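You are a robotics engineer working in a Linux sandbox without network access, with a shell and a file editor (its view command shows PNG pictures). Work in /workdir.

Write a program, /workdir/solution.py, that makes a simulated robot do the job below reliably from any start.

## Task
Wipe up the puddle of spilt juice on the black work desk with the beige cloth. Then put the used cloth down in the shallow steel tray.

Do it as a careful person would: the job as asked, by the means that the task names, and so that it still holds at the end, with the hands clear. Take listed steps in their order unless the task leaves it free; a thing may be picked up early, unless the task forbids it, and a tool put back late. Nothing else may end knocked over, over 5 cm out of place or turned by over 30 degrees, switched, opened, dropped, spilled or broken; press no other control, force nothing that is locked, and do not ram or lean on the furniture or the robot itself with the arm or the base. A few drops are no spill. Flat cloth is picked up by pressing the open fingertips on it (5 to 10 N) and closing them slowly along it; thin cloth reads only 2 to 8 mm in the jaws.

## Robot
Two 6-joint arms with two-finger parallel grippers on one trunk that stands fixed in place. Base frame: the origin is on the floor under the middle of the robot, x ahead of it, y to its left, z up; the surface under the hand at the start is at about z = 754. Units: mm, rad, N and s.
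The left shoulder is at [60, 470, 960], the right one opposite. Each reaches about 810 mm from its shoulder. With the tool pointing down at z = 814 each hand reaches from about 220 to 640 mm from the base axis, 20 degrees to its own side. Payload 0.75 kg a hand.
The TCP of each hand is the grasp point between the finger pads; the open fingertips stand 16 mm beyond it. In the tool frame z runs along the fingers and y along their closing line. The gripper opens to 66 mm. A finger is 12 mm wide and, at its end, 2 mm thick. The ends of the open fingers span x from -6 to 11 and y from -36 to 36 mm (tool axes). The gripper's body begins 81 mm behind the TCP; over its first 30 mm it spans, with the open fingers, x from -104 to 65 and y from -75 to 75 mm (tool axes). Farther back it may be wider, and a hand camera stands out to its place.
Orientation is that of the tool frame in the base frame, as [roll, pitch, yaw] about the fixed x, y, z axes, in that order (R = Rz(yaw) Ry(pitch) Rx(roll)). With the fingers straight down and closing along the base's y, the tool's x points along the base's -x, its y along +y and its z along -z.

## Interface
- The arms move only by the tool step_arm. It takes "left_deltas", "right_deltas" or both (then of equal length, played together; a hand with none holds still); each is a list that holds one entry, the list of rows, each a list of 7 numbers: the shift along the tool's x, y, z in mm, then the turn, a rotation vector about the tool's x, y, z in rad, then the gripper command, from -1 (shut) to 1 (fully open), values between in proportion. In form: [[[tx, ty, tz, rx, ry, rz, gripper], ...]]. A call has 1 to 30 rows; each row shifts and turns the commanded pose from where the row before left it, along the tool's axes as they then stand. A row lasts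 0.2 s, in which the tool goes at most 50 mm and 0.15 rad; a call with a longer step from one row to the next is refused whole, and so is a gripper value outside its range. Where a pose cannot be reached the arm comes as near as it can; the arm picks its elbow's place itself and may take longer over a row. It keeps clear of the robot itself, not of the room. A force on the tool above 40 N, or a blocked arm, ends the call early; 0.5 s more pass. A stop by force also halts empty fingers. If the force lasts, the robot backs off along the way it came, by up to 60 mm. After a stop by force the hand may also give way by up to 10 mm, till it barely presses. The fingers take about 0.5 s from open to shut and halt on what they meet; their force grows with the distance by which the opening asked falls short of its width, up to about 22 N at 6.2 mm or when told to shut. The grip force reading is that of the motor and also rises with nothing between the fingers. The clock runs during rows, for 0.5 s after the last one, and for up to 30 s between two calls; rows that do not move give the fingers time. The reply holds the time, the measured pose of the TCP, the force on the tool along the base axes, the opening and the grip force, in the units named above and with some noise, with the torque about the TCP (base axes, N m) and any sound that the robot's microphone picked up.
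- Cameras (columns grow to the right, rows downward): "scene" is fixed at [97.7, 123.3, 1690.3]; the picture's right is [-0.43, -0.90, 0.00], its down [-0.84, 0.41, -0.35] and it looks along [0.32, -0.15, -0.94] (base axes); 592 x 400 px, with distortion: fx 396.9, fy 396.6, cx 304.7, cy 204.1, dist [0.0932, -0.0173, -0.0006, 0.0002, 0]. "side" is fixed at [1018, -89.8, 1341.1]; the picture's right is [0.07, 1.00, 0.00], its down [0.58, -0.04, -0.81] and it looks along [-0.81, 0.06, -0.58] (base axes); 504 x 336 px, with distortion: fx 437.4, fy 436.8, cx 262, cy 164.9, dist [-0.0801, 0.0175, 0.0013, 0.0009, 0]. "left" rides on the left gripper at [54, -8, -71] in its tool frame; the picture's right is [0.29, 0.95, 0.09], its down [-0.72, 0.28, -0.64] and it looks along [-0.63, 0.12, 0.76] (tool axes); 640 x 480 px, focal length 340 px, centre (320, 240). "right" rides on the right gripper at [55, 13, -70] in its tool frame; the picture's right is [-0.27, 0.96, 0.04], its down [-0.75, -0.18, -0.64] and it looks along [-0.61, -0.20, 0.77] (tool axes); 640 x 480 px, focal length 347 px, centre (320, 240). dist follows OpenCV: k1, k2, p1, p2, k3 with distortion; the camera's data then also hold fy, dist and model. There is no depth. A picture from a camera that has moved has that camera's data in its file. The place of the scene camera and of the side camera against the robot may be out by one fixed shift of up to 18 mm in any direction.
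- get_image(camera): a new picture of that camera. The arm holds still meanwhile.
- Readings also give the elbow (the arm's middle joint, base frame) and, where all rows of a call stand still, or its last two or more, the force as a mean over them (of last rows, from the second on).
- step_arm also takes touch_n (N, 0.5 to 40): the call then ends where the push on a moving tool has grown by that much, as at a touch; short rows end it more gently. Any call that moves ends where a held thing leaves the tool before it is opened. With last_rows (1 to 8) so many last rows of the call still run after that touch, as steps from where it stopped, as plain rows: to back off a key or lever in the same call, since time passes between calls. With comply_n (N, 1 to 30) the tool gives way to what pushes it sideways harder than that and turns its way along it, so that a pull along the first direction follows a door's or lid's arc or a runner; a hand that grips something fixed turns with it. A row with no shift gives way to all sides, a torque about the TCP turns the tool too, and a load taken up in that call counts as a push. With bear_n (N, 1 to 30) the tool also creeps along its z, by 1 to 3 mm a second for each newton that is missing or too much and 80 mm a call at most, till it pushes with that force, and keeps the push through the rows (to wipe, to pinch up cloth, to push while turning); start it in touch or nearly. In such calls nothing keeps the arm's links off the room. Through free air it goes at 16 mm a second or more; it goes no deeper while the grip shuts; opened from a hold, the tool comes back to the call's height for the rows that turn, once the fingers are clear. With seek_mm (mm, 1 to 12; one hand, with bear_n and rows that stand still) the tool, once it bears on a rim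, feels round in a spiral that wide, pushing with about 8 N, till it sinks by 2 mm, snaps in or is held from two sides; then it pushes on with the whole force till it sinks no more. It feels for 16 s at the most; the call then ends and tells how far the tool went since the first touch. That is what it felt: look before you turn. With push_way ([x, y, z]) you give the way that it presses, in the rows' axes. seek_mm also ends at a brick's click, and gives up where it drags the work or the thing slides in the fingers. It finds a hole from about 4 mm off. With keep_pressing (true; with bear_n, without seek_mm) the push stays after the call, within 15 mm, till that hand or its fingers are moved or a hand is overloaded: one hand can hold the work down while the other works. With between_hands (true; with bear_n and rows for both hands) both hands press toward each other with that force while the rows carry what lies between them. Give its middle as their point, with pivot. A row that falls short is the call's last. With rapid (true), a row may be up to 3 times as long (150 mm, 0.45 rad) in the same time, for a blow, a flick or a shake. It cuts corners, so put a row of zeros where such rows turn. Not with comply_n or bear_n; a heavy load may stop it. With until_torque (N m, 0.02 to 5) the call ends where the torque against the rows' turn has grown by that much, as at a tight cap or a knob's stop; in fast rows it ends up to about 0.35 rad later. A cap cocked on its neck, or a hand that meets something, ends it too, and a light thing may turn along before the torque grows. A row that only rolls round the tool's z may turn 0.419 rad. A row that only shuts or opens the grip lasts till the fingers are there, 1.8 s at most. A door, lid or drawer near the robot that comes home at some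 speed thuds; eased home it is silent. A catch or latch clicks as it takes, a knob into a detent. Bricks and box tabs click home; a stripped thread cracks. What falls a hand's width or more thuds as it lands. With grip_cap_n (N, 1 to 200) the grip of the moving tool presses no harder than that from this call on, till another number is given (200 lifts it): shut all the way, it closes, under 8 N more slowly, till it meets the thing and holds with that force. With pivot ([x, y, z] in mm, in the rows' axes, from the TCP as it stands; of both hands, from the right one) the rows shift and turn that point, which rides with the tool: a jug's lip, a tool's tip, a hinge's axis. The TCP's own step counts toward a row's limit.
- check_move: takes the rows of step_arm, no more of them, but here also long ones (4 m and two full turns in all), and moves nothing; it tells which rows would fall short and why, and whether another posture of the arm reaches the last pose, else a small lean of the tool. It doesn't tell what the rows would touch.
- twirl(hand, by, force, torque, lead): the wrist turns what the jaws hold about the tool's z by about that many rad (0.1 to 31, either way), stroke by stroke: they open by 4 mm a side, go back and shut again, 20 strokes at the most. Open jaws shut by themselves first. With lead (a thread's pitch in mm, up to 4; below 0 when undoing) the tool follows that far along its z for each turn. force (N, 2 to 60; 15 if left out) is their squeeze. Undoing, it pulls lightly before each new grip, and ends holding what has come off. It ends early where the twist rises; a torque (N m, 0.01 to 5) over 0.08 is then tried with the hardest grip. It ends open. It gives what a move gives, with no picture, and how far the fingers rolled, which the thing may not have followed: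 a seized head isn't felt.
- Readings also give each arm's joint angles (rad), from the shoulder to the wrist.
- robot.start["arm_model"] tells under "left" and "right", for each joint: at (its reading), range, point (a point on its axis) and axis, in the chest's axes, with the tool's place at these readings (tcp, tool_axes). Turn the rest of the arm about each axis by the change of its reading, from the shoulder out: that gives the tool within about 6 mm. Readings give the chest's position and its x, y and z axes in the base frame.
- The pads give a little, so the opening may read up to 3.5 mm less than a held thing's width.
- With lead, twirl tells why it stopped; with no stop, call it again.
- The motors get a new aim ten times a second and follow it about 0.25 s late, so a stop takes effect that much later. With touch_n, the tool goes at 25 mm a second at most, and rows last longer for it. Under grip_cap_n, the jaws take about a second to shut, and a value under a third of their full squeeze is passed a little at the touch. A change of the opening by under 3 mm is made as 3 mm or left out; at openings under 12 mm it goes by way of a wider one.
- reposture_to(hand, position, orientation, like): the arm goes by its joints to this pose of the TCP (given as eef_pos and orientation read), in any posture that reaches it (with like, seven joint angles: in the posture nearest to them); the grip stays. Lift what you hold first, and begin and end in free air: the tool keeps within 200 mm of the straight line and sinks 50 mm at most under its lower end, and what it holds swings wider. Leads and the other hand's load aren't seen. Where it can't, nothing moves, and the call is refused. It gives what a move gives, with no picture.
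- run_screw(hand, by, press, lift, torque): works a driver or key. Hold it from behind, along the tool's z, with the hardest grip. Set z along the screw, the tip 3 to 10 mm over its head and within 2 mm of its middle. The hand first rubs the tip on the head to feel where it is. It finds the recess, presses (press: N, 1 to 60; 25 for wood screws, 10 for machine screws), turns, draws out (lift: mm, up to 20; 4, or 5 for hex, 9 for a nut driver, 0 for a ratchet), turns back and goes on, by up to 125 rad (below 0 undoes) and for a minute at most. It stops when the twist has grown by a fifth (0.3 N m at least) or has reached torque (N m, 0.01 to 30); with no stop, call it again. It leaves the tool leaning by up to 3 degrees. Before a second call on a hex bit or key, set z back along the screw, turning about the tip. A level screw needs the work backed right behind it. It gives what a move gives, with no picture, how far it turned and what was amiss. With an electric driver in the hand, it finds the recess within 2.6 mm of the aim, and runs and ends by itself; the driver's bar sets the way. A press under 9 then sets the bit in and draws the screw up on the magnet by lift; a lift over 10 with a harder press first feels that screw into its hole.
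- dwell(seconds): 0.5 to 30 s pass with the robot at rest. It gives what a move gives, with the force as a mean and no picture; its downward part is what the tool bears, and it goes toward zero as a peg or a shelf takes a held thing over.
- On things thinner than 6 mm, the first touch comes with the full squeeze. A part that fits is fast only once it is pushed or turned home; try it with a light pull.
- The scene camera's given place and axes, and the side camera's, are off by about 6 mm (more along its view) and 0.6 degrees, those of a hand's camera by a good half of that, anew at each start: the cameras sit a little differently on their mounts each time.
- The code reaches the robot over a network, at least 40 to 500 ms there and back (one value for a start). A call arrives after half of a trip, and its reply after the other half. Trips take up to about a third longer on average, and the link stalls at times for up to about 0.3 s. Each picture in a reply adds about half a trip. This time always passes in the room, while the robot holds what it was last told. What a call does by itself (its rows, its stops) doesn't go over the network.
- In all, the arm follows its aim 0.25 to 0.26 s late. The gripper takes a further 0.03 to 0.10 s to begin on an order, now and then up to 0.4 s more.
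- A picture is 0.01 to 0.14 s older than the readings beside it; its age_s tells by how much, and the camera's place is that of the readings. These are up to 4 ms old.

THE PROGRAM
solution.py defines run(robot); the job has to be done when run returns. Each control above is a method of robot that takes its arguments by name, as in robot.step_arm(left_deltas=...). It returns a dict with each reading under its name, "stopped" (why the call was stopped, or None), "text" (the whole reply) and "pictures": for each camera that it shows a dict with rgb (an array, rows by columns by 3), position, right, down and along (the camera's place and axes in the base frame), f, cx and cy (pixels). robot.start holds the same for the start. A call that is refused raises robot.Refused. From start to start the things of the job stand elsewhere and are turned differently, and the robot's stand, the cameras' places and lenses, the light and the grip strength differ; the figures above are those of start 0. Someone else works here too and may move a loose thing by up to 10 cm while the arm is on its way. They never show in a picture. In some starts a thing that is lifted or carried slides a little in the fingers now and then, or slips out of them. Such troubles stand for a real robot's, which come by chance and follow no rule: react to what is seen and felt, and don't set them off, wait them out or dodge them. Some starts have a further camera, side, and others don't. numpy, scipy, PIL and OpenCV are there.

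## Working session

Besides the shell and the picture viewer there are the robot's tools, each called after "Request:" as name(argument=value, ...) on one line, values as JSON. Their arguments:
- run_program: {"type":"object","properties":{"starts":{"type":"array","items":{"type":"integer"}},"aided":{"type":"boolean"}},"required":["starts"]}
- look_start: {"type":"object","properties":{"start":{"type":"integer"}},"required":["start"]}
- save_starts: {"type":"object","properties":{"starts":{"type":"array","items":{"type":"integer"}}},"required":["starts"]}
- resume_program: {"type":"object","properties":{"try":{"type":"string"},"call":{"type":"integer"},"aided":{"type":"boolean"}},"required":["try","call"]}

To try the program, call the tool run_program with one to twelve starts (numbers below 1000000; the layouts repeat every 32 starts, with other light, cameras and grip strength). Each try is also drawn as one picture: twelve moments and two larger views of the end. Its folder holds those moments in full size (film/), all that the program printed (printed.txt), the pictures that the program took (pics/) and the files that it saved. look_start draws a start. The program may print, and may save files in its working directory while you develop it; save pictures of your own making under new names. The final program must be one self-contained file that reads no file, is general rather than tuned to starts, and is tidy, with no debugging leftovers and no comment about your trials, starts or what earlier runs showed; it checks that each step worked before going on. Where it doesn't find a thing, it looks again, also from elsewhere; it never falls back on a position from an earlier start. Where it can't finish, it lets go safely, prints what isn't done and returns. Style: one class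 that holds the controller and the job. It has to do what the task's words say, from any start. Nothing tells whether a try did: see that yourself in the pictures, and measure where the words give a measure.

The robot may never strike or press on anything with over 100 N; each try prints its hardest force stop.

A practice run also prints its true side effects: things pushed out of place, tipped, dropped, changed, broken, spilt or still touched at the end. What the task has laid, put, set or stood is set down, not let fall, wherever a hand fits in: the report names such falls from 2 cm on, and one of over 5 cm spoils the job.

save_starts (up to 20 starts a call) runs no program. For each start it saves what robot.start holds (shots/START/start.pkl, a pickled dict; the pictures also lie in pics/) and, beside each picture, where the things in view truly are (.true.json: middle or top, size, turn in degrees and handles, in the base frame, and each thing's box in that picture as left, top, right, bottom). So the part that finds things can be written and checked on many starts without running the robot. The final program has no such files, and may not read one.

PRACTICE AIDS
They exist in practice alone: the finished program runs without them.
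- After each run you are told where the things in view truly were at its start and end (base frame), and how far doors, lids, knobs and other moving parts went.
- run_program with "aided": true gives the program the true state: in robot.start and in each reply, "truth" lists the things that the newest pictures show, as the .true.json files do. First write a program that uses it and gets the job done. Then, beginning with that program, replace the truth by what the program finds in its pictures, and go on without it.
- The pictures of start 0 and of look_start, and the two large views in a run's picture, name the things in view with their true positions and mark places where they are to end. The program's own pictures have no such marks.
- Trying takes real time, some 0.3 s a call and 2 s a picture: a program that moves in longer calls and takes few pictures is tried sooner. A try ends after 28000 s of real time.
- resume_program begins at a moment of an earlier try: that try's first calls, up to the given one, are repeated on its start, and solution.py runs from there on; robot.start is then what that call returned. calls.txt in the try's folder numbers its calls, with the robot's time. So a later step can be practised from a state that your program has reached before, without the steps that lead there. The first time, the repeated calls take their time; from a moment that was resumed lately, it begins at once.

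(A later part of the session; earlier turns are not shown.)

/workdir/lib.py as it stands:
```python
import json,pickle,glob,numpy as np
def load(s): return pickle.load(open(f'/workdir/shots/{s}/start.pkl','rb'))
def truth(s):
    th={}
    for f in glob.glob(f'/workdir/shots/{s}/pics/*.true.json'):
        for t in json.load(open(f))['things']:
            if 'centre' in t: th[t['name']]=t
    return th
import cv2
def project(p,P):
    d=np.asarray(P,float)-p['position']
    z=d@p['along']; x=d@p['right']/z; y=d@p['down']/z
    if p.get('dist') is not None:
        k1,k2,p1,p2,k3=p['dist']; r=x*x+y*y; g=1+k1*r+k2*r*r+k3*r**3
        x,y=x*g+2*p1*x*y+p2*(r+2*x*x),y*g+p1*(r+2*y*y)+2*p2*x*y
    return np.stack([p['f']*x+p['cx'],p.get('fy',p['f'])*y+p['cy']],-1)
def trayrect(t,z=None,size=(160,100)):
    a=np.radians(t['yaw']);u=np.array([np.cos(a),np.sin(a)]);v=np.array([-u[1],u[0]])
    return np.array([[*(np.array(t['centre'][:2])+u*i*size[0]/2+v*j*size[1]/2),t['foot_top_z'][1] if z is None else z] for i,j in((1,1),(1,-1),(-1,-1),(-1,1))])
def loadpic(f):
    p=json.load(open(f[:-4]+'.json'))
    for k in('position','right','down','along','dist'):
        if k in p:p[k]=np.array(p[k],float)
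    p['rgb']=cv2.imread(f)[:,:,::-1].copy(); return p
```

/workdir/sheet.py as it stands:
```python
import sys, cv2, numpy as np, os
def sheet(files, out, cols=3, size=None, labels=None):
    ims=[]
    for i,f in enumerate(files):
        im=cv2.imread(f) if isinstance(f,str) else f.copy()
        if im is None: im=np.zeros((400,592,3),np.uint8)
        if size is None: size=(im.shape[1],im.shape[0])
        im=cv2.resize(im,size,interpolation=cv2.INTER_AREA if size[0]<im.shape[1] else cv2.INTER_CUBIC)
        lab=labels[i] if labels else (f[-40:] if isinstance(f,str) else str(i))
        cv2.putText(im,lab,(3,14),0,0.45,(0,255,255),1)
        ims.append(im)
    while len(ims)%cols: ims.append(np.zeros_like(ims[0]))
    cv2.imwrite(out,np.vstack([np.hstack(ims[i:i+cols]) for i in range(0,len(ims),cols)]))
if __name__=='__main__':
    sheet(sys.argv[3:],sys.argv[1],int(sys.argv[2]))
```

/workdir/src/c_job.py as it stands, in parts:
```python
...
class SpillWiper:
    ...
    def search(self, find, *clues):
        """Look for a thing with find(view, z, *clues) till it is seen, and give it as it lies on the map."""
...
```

Request:
run_program(starts=[5,9,125,120,101,3,7,15,21,129], aided=true)

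```text
start 5: the program ran to its end; ended at 214 s after 132 calls; force stops 0; side effects: none; picture: runs/013_start5/film.png
truly, at the start (base frame, mm): beige cloth middle [318.0, -481.0, 761.0], its own corners [[437.0, -476.0, 763.0], [422.0, -482.0, 766.0], [405.0, -500.0, 770.0], [434.0, -473.0, 759.0]], 26% lying open; steel tool tray top [343.0, 57.0, 758.0], turned 44.0 degrees; steel tool tray middle [343.0, 57.0, 764.0], turned 44.0 degrees; nail sticker sheet middle [381.0, -345.0, 755.0], its own corners [[333.0, -365.0, 755.0], [387.0, -396.0, 755.0], [428.0, -325.0, 755.0], [374.0, -294.0, 755.0]], 100% lying open; gold stud pouch middle [455.0, -444.0, 758.0]; black bead pouch middle [489.0, -356.0, 762.0]; pearl bead pouch middle [538.0, -363.0, 758.0]; empty film wrapper middle [555.0, -292.0, 757.0], its own corners [[536.0, -258.0, 760.0], [522.0, -274.0, 755.0], [574.0, -327.0, 760.0], [590.0, -312.0, 756.0]], 87% lying open; silver stud pouch middle [578.0, -235.0, 758.0]; pink bead pouch middle [623.0, -174.0, 758.0]
truly, at the end (base frame, mm): beige cloth middle [346.0, 64.0, 786.0], its own corners [[387.0, 111.0, 761.0], [351.0, 110.0, 762.0], [345.0, 130.0, 780.0], [416.0, 84.0, 761.0]], 14% lying open; steel tool tray top [343.0, 57.0, 758.0], turned 44.0 degrees; nail sticker sheet middle [381.0, -345.0, 755.0], its own corners [[333.0, -365.0, 755.0], [387.0, -396.0, 755.0], [428.0, -325.0, 755.0], [374.0, -294.0, 755.0]], 100% lying open; gold stud pouch middle [455.0, -444.0, 758.0]; black bead pouch middle [489.0, -356.0, 762.0]; pearl bead pouch middle [538.0, -363.0, 758.0]; empty film wrapper middle [555.0, -292.0, 757.0], its own corners [[536.0, -258.0, 760.0], [522.0, -274.0, 755.0], [574.0, -327.0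, 760.0], [590.0, -312.0, 756.0]], 87% lying open
faults {'place': (50, 0)}
  share 0.7 [-43.  -1.]
  share 0.91 [-5. -0.]
The juice is wiped up.
The cloth lies in the tray.
t 212.9 steps ['survey', 'pick_up', 'wipe', 'wipe', 'put_in_tray', 'pick_up', 'put_in_tray']

start 9: the program ran to its end; ended at 232 s after 155 calls; force stops 0; side effects: none; picture: runs/013_start9/film.png
truly, at the start (base frame, mm): beige cloth middle [568.0, -251.0, 750.0], its own corners [[661.0, -178.0, 753.0], [653.0, -191.0, 756.0], [649.0, -215.0, 759.0], [658.0, -177.0, 749.0]], 26% lying open; steel tool tray top [310.0, 257.0, 748.0], turned 172.0 degrees; steel tool tray middle [310.0, 257.0, 754.0], turned 172.0 degrees; nail sticker sheet middle [539.0, -104.0, 745.0], its own corners [[512.0, -148.0, 745.0], [574.0, -142.0, 745.0], [566.0, -60.0, 745.0], [504.0, -66.0, 745.0]], 100% lying open; silver stud pouch middle [635.0, 101.0, 748.0]; gold stud pouch middle [657.0, -140.0, 748.0]; pink bead pouch middle [636.0, 177.0, 748.0]; black bead pouch middle [633.0, -49.0, 752.0]; empty film wrapper middle [650.0, 41.0, 747.0], its own corners [[614.0, 58.0, 749.0], [612.0, 36.0, 745.0], [686.0, 24.0, 750.0], [689.0, 46.0, 745.0]], 87% lying open
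truly, at the end (base frame, mm): beige cloth middle [315.0, 243.0, 772.0], its own corners [[225.0, 212.0, 760.0], [250.0, 185.0, 756.0], [223.0, 229.0, 783.0], [261.0, 240.0, 750.0]], 17% lying open; steel tool tray top [310.0, 257.0, 748.0], turned 172.0 degrees; steel tool tray middle [310.0, 257.0, 754.0], turned 172.0 degrees; practice tile middle [518.0, 557.0, 750.0], turned 22.0 degrees
faults {'place': (0, 30)}
  share 0.63 [-5. 28.]
  share 0.77 [ -3. -15.]
The juice is wiped up.
The cloth lies in the tray.
t 230.4 steps ['survey', 'pick_up', 'wipe', 'wipe', 'lay_down', 'pick_up', 'put_in_tray', 'pick_up', 'put_in_tray']

start 125: the program ran to its end; ended at 210 s after 142 calls; force stops 0; side effects: none; picture: runs/013_start125/film.png
truly, at the start (base frame, mm): beige cloth middle [552.0, -906.0, 765.0], its own corners [[670.0, -921.0, 767.0], [654.0, -924.0, 770.0], [634.0, -939.0, 774.0], [668.0, -918.0, 764.0]], 26% lying open; steel tool tray top [750.0, -527.0, 763.0], turned -85.0 degrees
truly, at the end (base frame, mm): beige cloth middle [780.0, -511.0, 791.0], its own corners [[758.0, -542.0, 765.0], [731.0, -550.0, 783.0], [725.0, -521.0, 775.0], [801.0, -539.0, 765.0]], 14% lying open; steel tool tray top [760.0, -525.0, 763.0], turned -86.0 degrees
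faults {'place': (0, 35)}
  share 0.56 [-4. 36.]
  share 0.72 [-8. 20.]
The juice is wiped up.
The cloth lies in the tray.
t 208.1 steps ['survey', 'pick_up', 'wipe', 'wipe', 'put_in_tray', 'put_in_tray', 'pick_up', 'put_in_tray', 'put_in_tray']

start 120: the program ran to its end; ended at 175 s after 122 calls; force stops 0; side effects: none; picture: runs/013_start120/film.png
truly, at the start (base frame, mm): beige cloth middle [645.0, -215.0, 758.0], its own corners [[730.0, -131.0, 760.0], [723.0, -145.0, 763.0], [722.0, -170.0, 767.0], [726.0, -131.0, 756.0]], 26% lying open; steel tool tray top [308.0, 114.0, 755.0], turned -87.0 degrees; steel tool tray middle [308.0, 114.0, 761.0], turned -87.0 degrees; nail sticker sheet middle [600.0, -72.0, 752.0], its own corners [[578.0, -119.0, 752.0], [639.0, -106.0, 752.0], [621.0, -25.0, 752.0], [561.0, -39.0, 752.0]], 100% lying open; silver stud pouch middle [671.0, 143.0, 755.0]; black bead pouch middle [687.0, -7.0, 759.0]; empty film wrapper middle [694.0, 85.0, 754.0], its own corners [[656.0, 97.0, 757.0], [656.0, 75.0, 752.0], [731.0, 71.0, 757.0], [732.0, 94.0, 753.0]], 87% lying open; pink bead pouch middle [664.0, 218.0, 755.0]
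truly, at the end (base frame, mm): beige cloth middle [294.0, 108.0, 778.0], its own corners [[278.0, 185.0, 760.0], [234.0, 168.0, 799.0], [272.0, 189.0, 802.0], [273.0, 153.0, 758.0]], 16% lying open; steel tool tray top [310.0, 114.0, 755.0], turned -87.0 degrees; steel tool tray middle [310.0, 114.0, 761.0], turned -87.0 degrees; practice tile middle [388.0, -818.0, 757.0], turned -82.0 degrees
faults {'place': (0, -38)}
  share 0.59 [-11.  30.]
  share 0.79 [ -2. -15.]
The juice is wiped up.
The cloth lies in the tray.
t 174.1 steps ['survey', 'pick_up', 'wipe', 'wipe', 'put_in_tray', 'pick_up', 'put_in_tray']

start 101: the program ran to its end; ended at 357 s after 222 calls; force stops 0; side effects: none; picture: runs/013_start101/film.png
truly, at the start (base frame, mm): beige cloth middle [615.0, -112.0, 758.0], its own corners [[695.0, -24.0, 761.0], [689.0, -39.0, 763.0], [690.0, -64.0, 767.0], [692.0, -24.0, 757.0]], 26% lying open; steel tool tray top [252.0, 287.0, 756.0], turned 89.0 degrees; steel tool tray middle [252.0, 287.0, 761.0], turned 89.0 degrees; silver stud pouch middle [624.0, 247.0, 756.0]; pink bead pouch middle [613.0, 321.0, 756.0]; nail sticker sheet middle [563.0, 29.0, 753.0], its own corners [[544.0, -19.0, 753.0], [604.0, -3.0, 753.0], [582.0, 76.0, 753.0], [522.0, 60.0, 753.0]], 100% lying open; empty film wrapper middle [649.0, 190.0, 755.0], its own corners [[611.0, 200.0, 757.0], [612.0, 179.0, 753.0], [687.0, 178.0, 757.0], [687.0, 201.0, 753.0]], 87% lying open; black bead pouch middle [647.0, 98.0, 759.0]; pearl bead pouch middle [687.0, 128.0, 756.0]
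truly, at the end (base frame, mm): beige cloth middle [257.0, 290.0, 778.0], its own corners [[267.0, 313.0, 758.0], [224.0, 319.0, 761.0], [221.0, 353.0, 758.0], [273.0, 333.0, 771.0]], 16% lying open; steel tool tray top [253.0, 285.0, 756.0], turned 88.0 degrees; steel tool tray middle [253.0, 285.0, 761.0], turned 88.0 degrees; practice tile middle [336.0, -743.0, 757.0], turned -78.0 degrees; practice tile middle [262.0, -753.0, 757.0], turned -91.0 degrees; practice tile middle [476.0, 716.0, 757.0], turned -26.0 degrees; pink bead pouch middle [613.0, 321.0, 756.0]
faults {'place': (-65, 15)}
  share 0.55 [-65.   6.]
  share 0.87 [-10.   3.]
Not done: wiping up all of the juice.
The cloth lies in the tray.
t 356.1 steps ['survey', 'pick_up', 'wipe', 'wipe', 'wipe', 'wipe', 'wipe', 'wipe', 'lay_down', 'pick_up', 'put_in_tray', 'pick_up', 'put_in_tray']

start 3: the program ran to its end; ended at 180 s after 130 calls; force stops 0; side effects: none; picture: runs/013_start3/film.png
truly, at the start (base frame, mm): beige cloth middle [578.0, -655.0, 765.0], its own corners [[697.0, -655.0, 767.0], [682.0, -660.0, 770.0], [664.0, -678.0, 774.0], [695.0, -652.0, 763.0]], 26% lying open; steel tool tray top [646.0, -241.0, 762.0], turned -80.0 degrees; steel tool tray middle [646.0, -241.0, 768.0], turned -80.0 degrees; nail sticker sheet middle [646.0, -522.0, 759.0], its own corners [[598.0, -540.0, 759.0], [650.0, -573.0, 759.0], [694.0, -504.0, 759.0], [642.0, -471.0, 759.0]], 100% lying open
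truly, at the end (base frame, mm): beige cloth middle [635.0, -238.0, 784.0], its own corners [[590.0, -300.0, 765.0], [607.0, -320.0, 780.0], [584.0, -291.0, 802.0], [632.0, -292.0, 775.0]], 15% lying open; steel tool tray top [627.0, -248.0, 762.0], turned -80.0 degrees
faults {'place': (0, -60)}
  share 0.52 [ 1. 43.]
  share 0.75 [-5.  2.]
The juice is wiped up.
The cloth lies in the tray.
t 179.6 steps ['survey', 'pick_up', 'wipe', 'wipe', 'put_in_tray', 'pick_up', 'put_in_tray', 'put_in_tray']

start 7: the program ran to its end; ended at 171 s after 113 calls; force stops 0; side effects: none; picture: runs/013_start7/film.png
truly, at the start (base frame, mm): beige cloth middle [568.0, -126.0, 752.0], its own corners [[645.0, -36.0, 754.0], [639.0, -51.0, 757.0], [641.0, -76.0, 761.0], [641.0, -36.0, 750.0]], 26% lying open; steel tool tray top [308.0, 264.0, 749.0], turned -38.0 degrees; steel tool tray middle [308.0, 264.0, 755.0], turned -38.0 degrees; silver stud pouch middle [565.0, 232.0, 749.0]; pink bead pouch middle [551.0, 306.0, 749.0]; empty film wrapper middle [592.0, 176.0, 748.0], its own corners [[553.0, 185.0, 751.0], [555.0, 164.0, 746.0], [630.0, 166.0, 751.0], [629.0, 188.0, 747.0]], 87% lying open; nail sticker sheet middle [511.0, 12.0, 747.0], its own corners [[493.0, -36.0, 746.0], [553.0, -18.0, 746.0], [529.0, 60.0, 746.0], [469.0, 42.0, 746.0]], 100% lying open; black bead pouch middle [593.0, 84.0, 753.0]; pearl bead pouch middle [631.0, 115.0, 749.0]; gold stud pouch middle [634.0, -1.0, 750.0]; clear box lid middle [605.0, 465.0, 752.0], turned -91.0 degrees
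truly, at the end (base frame, mm): beige cloth middle [319.0, 264.0, 776.0], its own corners [[247.0, 298.0, 752.0], [239.0, 261.0, 754.0], [239.0, 292.0, 762.0], [270.0, 289.0, 754.0]], 14% lying open; steel tool tray top [308.0, 264.0, 749.0], turned -38.0 degrees; steel tool tray middle [308.0, 264.0, 755.0], turned -38.0 degrees; practice tile middle [347.0, 676.0, 751.0], turned 31.0 degrees; pink bead pouch middle [551.0, 306.0, 749.0]; clear box lid middle [605.0, 465.0, 752.0], turned -91.0 degrees; practice tile middle [310.0, -767.0, 751.0], turned -76.0 degrees; practice tile middle [236.0, -780.0, 751.0], turned -89.0 degrees
faults {'slip_wipe': 0.4}
  share 0.82 [21.  1.]
The juice is wiped up.
The cloth lies in the tray.
t 169.9 steps ['survey', 'pick_up', 'wipe', 'wipe', 'lay_down', 'pick_up', 'put_in_tray']

start 15: the program ran to its end; ended at 220 s after 150 calls; force stops 0; side effects: none; picture: runs/013_start15/film.png
truly, at the start (base frame, mm): beige cloth middle [609.0, -229.0, 762.0], its own corners [[698.0, -151.0, 764.0], [691.0, -165.0, 767.0], [689.0, -190.0, 771.0], [695.0, -150.0, 761.0]], 26% lying open; steel tool tray top [468.0, 216.0, 760.0], turned 93.0 degrees; nail sticker sheet middle [573.0, -84.0, 757.0], its own corners [[549.0, -129.0, 757.0], [610.0, -119.0, 757.0], [598.0, -38.0, 757.0], [536.0, -48.0, 757.0]], 100% lying open; steel tool tray middle [468.0, 216.0, 765.0], turned 93.0 degrees; gold stud pouch middle [693.0, -114.0, 760.0]; black bead pouch middle [664.0, -24.0, 763.0]; silver stud pouch middle [659.0, 126.0, 759.0]; pearl bead pouch middle [707.0, 1.0, 759.0]; pink bead pouch middle [656.0, 201.0, 760.0]; empty film wrapper middle [677.0, 67.0, 759.0], its own corners [[640.0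, 82.0, 761.0], [639.0, 60.0, 757.0], [713.0, 51.0, 761.0], [716.0, 73.0, 757.0]], 87% lying open
truly, at the end (base frame, mm): beige cloth middle [487.0, 217.0, 786.0], its own corners [[441.0, 294.0, 789.0], [421.0, 276.0, 769.0], [447.0, 296.0, 789.0], [468.0, 264.0, 766.0]], 14% lying open; steel tool tray top [468.0, 216.0, 760.0], turned 93.0 degrees; steel tool tray middle [468.0, 216.0, 765.0], turned 93.0 degrees; practice tile middle [583.0, 603.0, 761.0], turned -29.0 degrees; practice tile middle [260.0, -824.0, 761.0], turned -84.0 degrees
faults {'place': (30, -28)}
  share 0.64 [ 32. -20.]
  share 0.8 [-0. 12.]
The juice is wiped up.
The cloth lies in the tray.
t 218.2 steps ['survey', 'pick_up', 'wipe', 'wipe', 'lay_down', 'pick_up', 'put_in_tray', 'pick_up', 'put_in_tray']

start 21: the program ran to its end; ended at 147 s after 112 calls; force stops 0; side effects: none; picture: runs/013_start21/film.png
truly, at the start (base frame, mm): beige cloth middle [589.0, -144.0, 757.0], its own corners [[666.0, -54.0, 760.0], [660.0, -68.0, 763.0], [662.0, -93.0, 766.0], [662.0, -53.0, 756.0]], 26% lying open; steel tool tray top [246.0, 343.0, 755.0], turned 3.0 degrees; pink bead pouch middle [571.0, 289.0, 755.0]; silver stud pouch middle [585.0, 214.0, 755.0]; steel tool tray middle [246.0, 343.0, 761.0], turned 3.0 degrees; empty film wrapper middle [612.0, 159.0, 754.0], its own corners [[573.0, 168.0, 756.0], [576.0, 146.0, 752.0], [651.0, 148.0, 757.0], [650.0, 171.0, 752.0]], 87% lying open; black bead pouch middle [613.0, 67.0, 759.0]; nail sticker sheet middle [532.0, -5.0, 752.0], its own corners [[514.0, -54.0, 752.0], [573.0, -36.0, 752.0], [549.0, 43.0, 752.0], [490.0, 25.0, 752.0]], 100% lying open; pearl bead pouch middle [652.0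, 98.0, 755.0]; clear box lid middle [606.0, 451.0, 758.0], turned -70.0 degrees; gold stud pouch middle [655.0, -18.0, 755.0]; practice tile middle [332.0, -784.0, 757.0], turned -76.0 degrees
truly, at the end (base frame, mm): beige cloth middle [276.0, 339.0, 783.0], its own corners [[213.0, 318.0, 757.0], [232.0, 290.0, 779.0], [201.0, 303.0, 770.0], [241.0, 347.0, 760.0]], 14% lying open; steel tool tray top [246.0, 343.0, 755.0], turned 3.0 degrees; steel tool tray middle [246.0, 343.0, 761.0], turned 3.0 degrees; practice tile middle [342.0, 660.0, 757.0], turned 38.0 degrees; practice tile middle [332.0, -784.0, 757.0], turned -76.0 degrees; clear box lid middle [606.0, 451.0, 758.0], turned -70.0 degrees; practice tile middle [258.0, -797.0, 757.0], turned -89.0 degrees; pink bead pouch middle [571.0, 289.0, 755.0]
truly, parts that move: sixty second key slides from 0 (shut) to 2 (open) mm: -0 at the start, -0 to -0 on the way, -0 at the end
faults {}
  share 0.72 [38. -4.]
The juice is wiped up.
The cloth lies in the tray.
t 146.7 steps ['survey', 'pick_up', 'wipe', 'wipe', 'lay_down', 'pick_up', 'put_in_tray']

start 129: the program ran to its end; ended at 120 s after 89 calls; force stops 0; side effects: none; picture: runs/013_start129/film.png
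truly, at the start (base frame, mm): beige cloth middle [558.0, -273.0, 749.0], its own corners [[648.0, -196.0, 751.0], [641.0, -210.0, 754.0], [638.0, -235.0, 758.0], [645.0, -195.0, 748.0]], 26% lying open; steel tool tray top [262.0, -15.0, 747.0], turned 87.0 degrees; steel tool tray middle [262.0, -15.0, 752.0], turned 87.0 degrees; nail sticker sheet middle [523.0, -128.0, 744.0], its own corners [[499.0, -172.0, 743.0], [560.0, -164.0, 743.0], [548.0, -83.0, 743.0], [487.0, -91.0, 743.0]], 100% lying open; black bead pouch middle [615.0, -69.0, 750.0]; silver stud pouch middle [611.0, 81.0, 746.0]
truly, at the end (base frame, mm): beige cloth middle [260.0, -20.0, 772.0], its own corners [[209.0, 69.0, 762.0], [188.0, 17.0, 754.0], [207.0, 41.0, 776.0], [245.0, 27.0, 757.0]], 17% lying open; steel tool tray top [261.0, -14.0, 747.0], turned 87.0 degrees; practice tile middle [518.0, 572.0, 748.0], turned -9.0 degrees
faults {}
  share 0.85 [ 5. -7.]
The juice is wiped up.
The cloth lies in the tray.
t 119.8 steps ['survey', 'pick_up', 'wipe', 'wipe', 'put_in_tray']
```

```bash
cd /workdir; cat t10.py | cut -c1-220; f=$(find runs/013_start101 -name log.txt); grep -E "find_stain|locate puddle|survey ->| wipe ->" $f | cut -c1-200
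```

```text
import sys,re
from show import views,crop
src=open('tv.py').read().split("if __name__")[0].replace("+open('src/b_vision.py').read())","+open('src/b_vision.py').read().replace('    if stained.sum()','    DEV.update(tint=tint*usable,peak=tint[inner].max())\\n    i
DEV={};exec(src)
ims=[];labs=[]
for run in sys.argv[1:]:
    VV=views(run)
    B=[V for V in VV if re.search('scene_survey$',V['tag'])][0]
    bare=bare_desk(make_view('scene',B['picture'],B['readings']),750.,B['puddle'])
    W=[V for V in VV if re.search('scene_wipe$',V['tag'])][1::2]+[V for V in VV if re.search('scene_put_in_tray-check_tray$',V['tag'])][-1:]
    for V in W:
            v=make_view('scene',V['picture'],V['readings'],V['holder'])
            DEV.clear();st=find_stain(v,750.,V['puddle'],bare)
            if not DEV: continue
            g,l,seen=top_view(v,750.,2.5,V['puddle']['centre'],DEV['tint'].shape[0]*1.25-.01)
            px=project(v,at_height(g,750))[0].astype(np.float32)
            rgb=cv2.remap(v['rgb'],px,None,1)[:,:,::-1]
            ims.append(np.hstack([np.clip(rgb*(110/np.median(rgb)),0,255).astype(np.uint8),cv2.applyColorMap(np.clip((DEV['tint']+0.03)/0.13*255,0,255).astype(np.uint8),cv2.COLORMAP_JET)]));labs.append(run.split('start')
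sheet(ims,'view/b.png',6,(320,160),labs)
  locate puddle <f> [435.23, 83.37] -> {'centre': [398.98, -32.88], 'radius': 33.21, 'score': 3.23}
  survey -> None ties=[('l', [-3.3, -3.0]), ('r', [-2.2, 6.7])] desk=749.6
  choose right <(8928, 6)> <(8928,)> wipe -> [396.78, -27.53, 776.7, 0.8, 0.0, 0.15]
  find_stain -> {'centre': [403.72, -45.18], 'radius': 39.22}
  wipe -> None
  choose right <(8928, 6)> <(8928,)> wipe -> [399.15, -33.67, 776.7, 0.8, 0.0, 0.15]
  find_stain -> {'centre': [399.57, -80.73], 'radius': 23.28}
  wipe -> None
  choose right <(8928, 6)> <(8928,)> wipe -> [397.08, -51.43, 776.7, 0.1, 0.0, 0.15]
  find_stain -> {'centre': [413.65, -89.65], 'radius': 9.7}
  wipe -> None
  choose right <(8928, 6)> <(8928,)> wipe -> [404.13, -55.88, 776.7, 0.0, 0.0, 0.2]
  find_stain -> {'centre': [390.23, -85.38], 'radius': 51.43}
  wipe -> None
  choose right <(8928, 6)> <(8928,)> wipe -> [392.41, -53.75, 776.7, 0.2, 0.0, 0.15]
  find_stain -> {'centre': [413.98, -77.88], 'radius': 16.01}
  wipe -> None
  choose right <(8928, 6)> <(8928,)> wipe -> [404.29, -50.0, 776.7, 0.1, 0.0, 0.2]
  find_stain -> {'centre': [418.98, -75.38], 'radius': 23.05}
  wipe -> None
```

```bash
cd /workdir && python3 - <<'E'
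s=open('t10.py').read()
s=s.replace("W=[V for V in VV if re.search('scene_wipe$',V['tag'])][1::2]+","W=[B]+[V for V in VV if re.search('scene_wipe$',V['tag'])][1::2]+")
s=s.replace("sheet(ims,'view/b.png',6,(320,160),labs)","sheet(ims,'view/b.png',*((6,(320,160)) if len(ims)>12 else (3,(600,300))),labs)")
open('t10.py','w').write(s)
E
python3 t10.py 013_start101 2>&1 | tail -5
```

```text
(no output)
```

View /workdir/view/b.png

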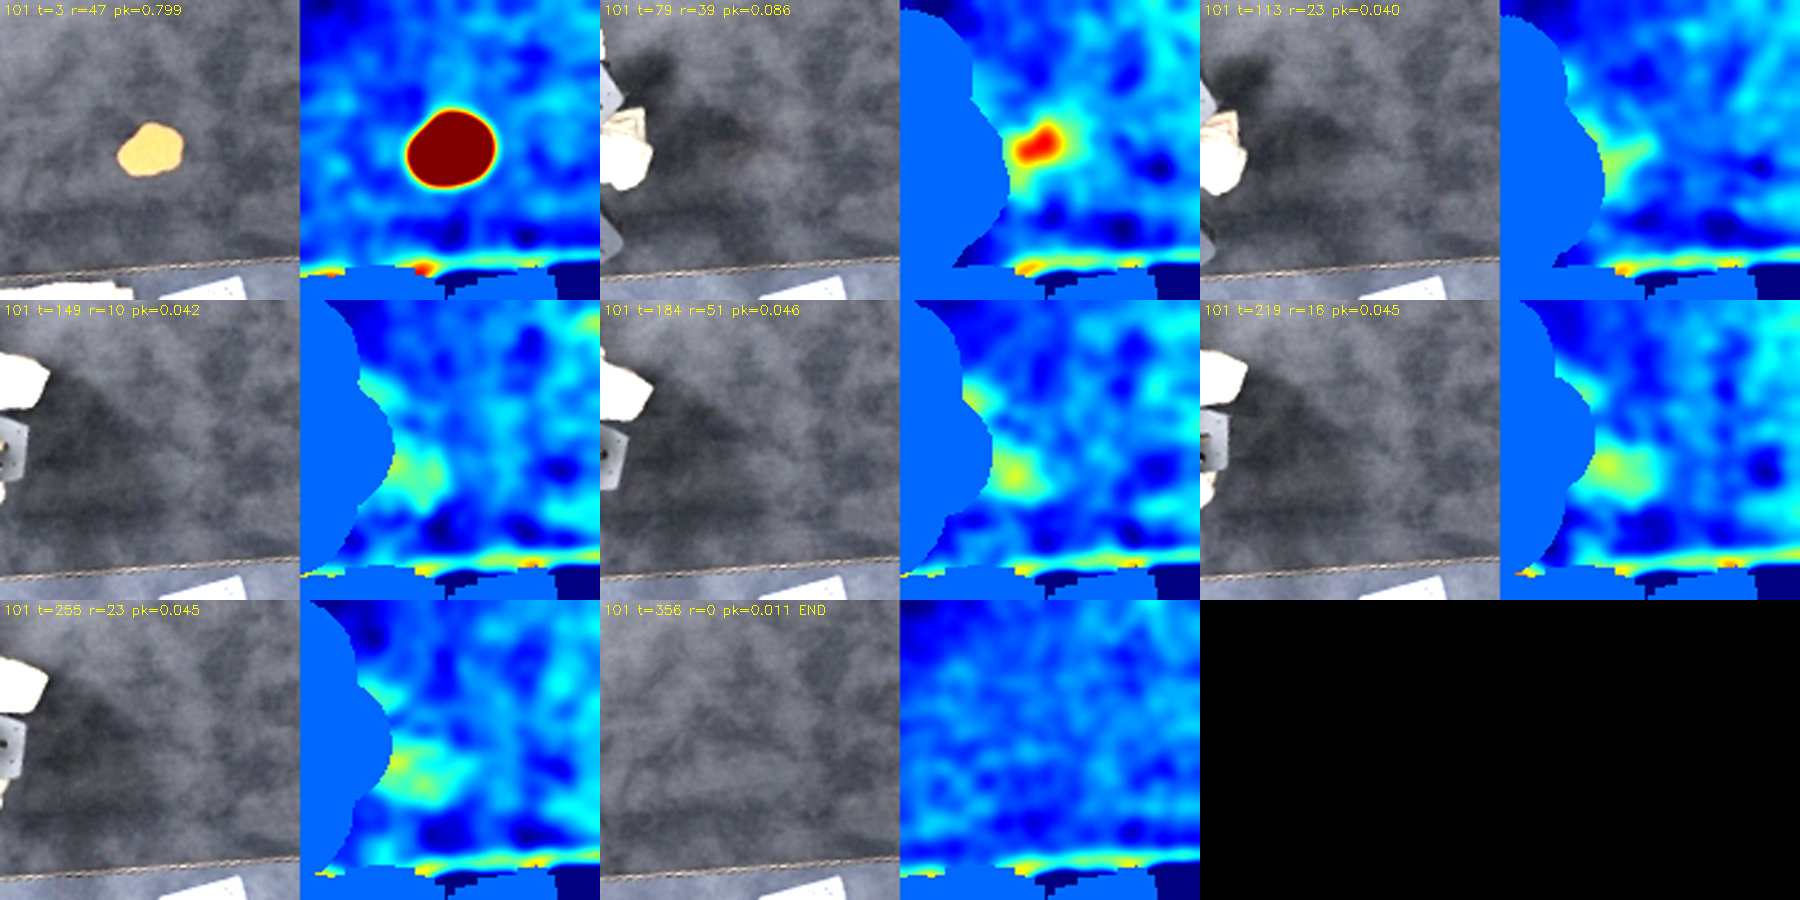

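```bash
cd /workdir && for s in 9 120 15 125 3; do echo == $s; f=$(find runs/013_start$s -name log.txt); grep "survey ->" $f | cut -c1-100; awk '/share/{p=1} p' $f | grep -E "look side|choose.*(pinch|tray)|cloth_slide|tray_moved|share|w=(1?[0-9])\.[0-9]$" | sed -e 's/ c=\[\[.*\]\]//' -e 's/<([0-9, ]*)>//g' -e 's/ e=.* F=/ F=/' | awk '/w=/{n++; if(n>1) next} {print}' | cut -c1-130 | head -16; done; python3 show.py 'scene_put_in_tray-check_tray$|side_pick_up-press-snap|side_put_in_tray-travel-snap' 7 013_start9 013_start120 013_start15 013_start125 013_start3
```

```text
== 9
  survey -> None ties=[('l', [-3.4, -13.1]), ('r', [5.3, 5.4])] desk=744.2
  share 0.63 [-5. 28.]
    #120 look side cloth=[317.0, 287.0, 774.0] top=807.0 open=0.17  tray=[310.0, 257.0, 754.0] yaw=172.0
  choose left   pinch the cloth -> [302.36, 259.39, 767.8, 6.14, 0.0, 0.0]
  cloth_slide -> [0.0, 0.0]
  choose left   reach the tray -> [304.03, 233.23, 783.8, -0.14, -0.0, 0.0]
  tray_moved -> False
  tray_moved -> False
  share 0.77 [ -3. -15.]
== 120
  survey -> None ties=[('r', [15.0, -0.8]), ('r', [16.5, 6.8])] desk=754.4
  share 0.59 [-11.  30.]
    #89 look side cloth=[342.0, 119.0, 783.0] top=815.0 open=0.15  tray=[308.0, 114.0, 761.0] yaw=-87.0
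  choose left   pinch the cloth -> [309.33, 123.23, 775.8, 4.77, 0.0, 0.0]
  cloth_slide -> [10.0, -20.0]
  choose left   reach the tray -> [284.87, 110.7, 791.8, -1.53, -0.0, 0.0]
  tray_moved -> False
  tray_moved -> False
  share 0.79 [ -2. -15.]
== 15
  survey -> None ties=[('l', [-6.7, -1.8]), ('r', [-13.2, 6.3])] desk=752.8
  share 0.64 [ 32. -20.]
    #118 look side cloth=[449.0, 185.0, 789.0] top=822.0 open=0.14  tray=[468.0, 216.0, 765.0] yaw=93.0
  choose left   pinch the cloth -> [476.74, 180.99, 780.1, 4.78, 0.0, 0.0]
  cloth_slide -> [-10.0, -10.0]
  choose left   reach the tray -> [492.33, 213.04, 796.1, -1.53, -0.0, 0.0]
  tray_moved -> False
  tray_moved -> False
  share 0.8 [-0. 12.]
== 125
  survey -> None ties=[('r', [-0.7, -32.5]), ('r', [7.2, -16.9])] desk=759.8
  share 0.56 [-4. 36.]
    #102 look side cloth=[785.0, -526.0, 787.0] top=825.0 open=0.17
  choose right   pinch the cloth -> [780.0, -529.91, 780.9, 6.28, 0.0, 0.77]
  cloth_slide -> [35.0, -20.0]
    #114 look side cloth=[790.0, -525.0, 779.0] top=815.0 open=0.17  tray=[758.0, -526.0, 768.0] yaw=-86.0
  choose right   reach the tray -> [763.4, -515.42, 796.9, -1.81, 0.72, 0.24]
  tray_moved -> True
  choose right   reach the tray -> [763.63, -515.49, 796.9, -1.81, 0.72, 0.24]
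  tray_moved -> True
  tray_moved -> False
  share 0.72 [-8. 20.]
    #142 look side cloth=[780.0, -511.0, 791.0] top=826.0 open=0.14
== 3
  survey -> None ties=[('r', [5.3, -10.5]), ('r', [3.3, 2.2])] desk=755.1
  share 0.52 [ 1. 43.]
    #91 look side cloth=[691.0, -232.0, 788.0] top=821.0 open=0.16
  choose right   pinch the cloth -> [687.65, -237.71, 781.2, 6.53, 0.0, 0.56]
  cloth_slide -> [-5.0, -10.0]
    #102 look side
    #103 t=153.4 r [696.1, -234.4, 802.1] [14.0, 0.0, 34.0] F=[-5.8, -2.9, 11.4] w=12.8
  choose right   reach the tray -> [631.93, -239.0, 797.2, 1.74, -0.32, 0.48]
  tray_moved -> True
  choose right   reach the tray -> [631.87, -238.99, 797.2, 1.74, -0.32, 0.48]
  tray_moved -> True
    #124 look side
  tray_moved -> False
  share 0.75 [-5.  2.]
    #130 look side cloth=[635.0, -238.0, 784.0] top=820.0 open=0.15
```

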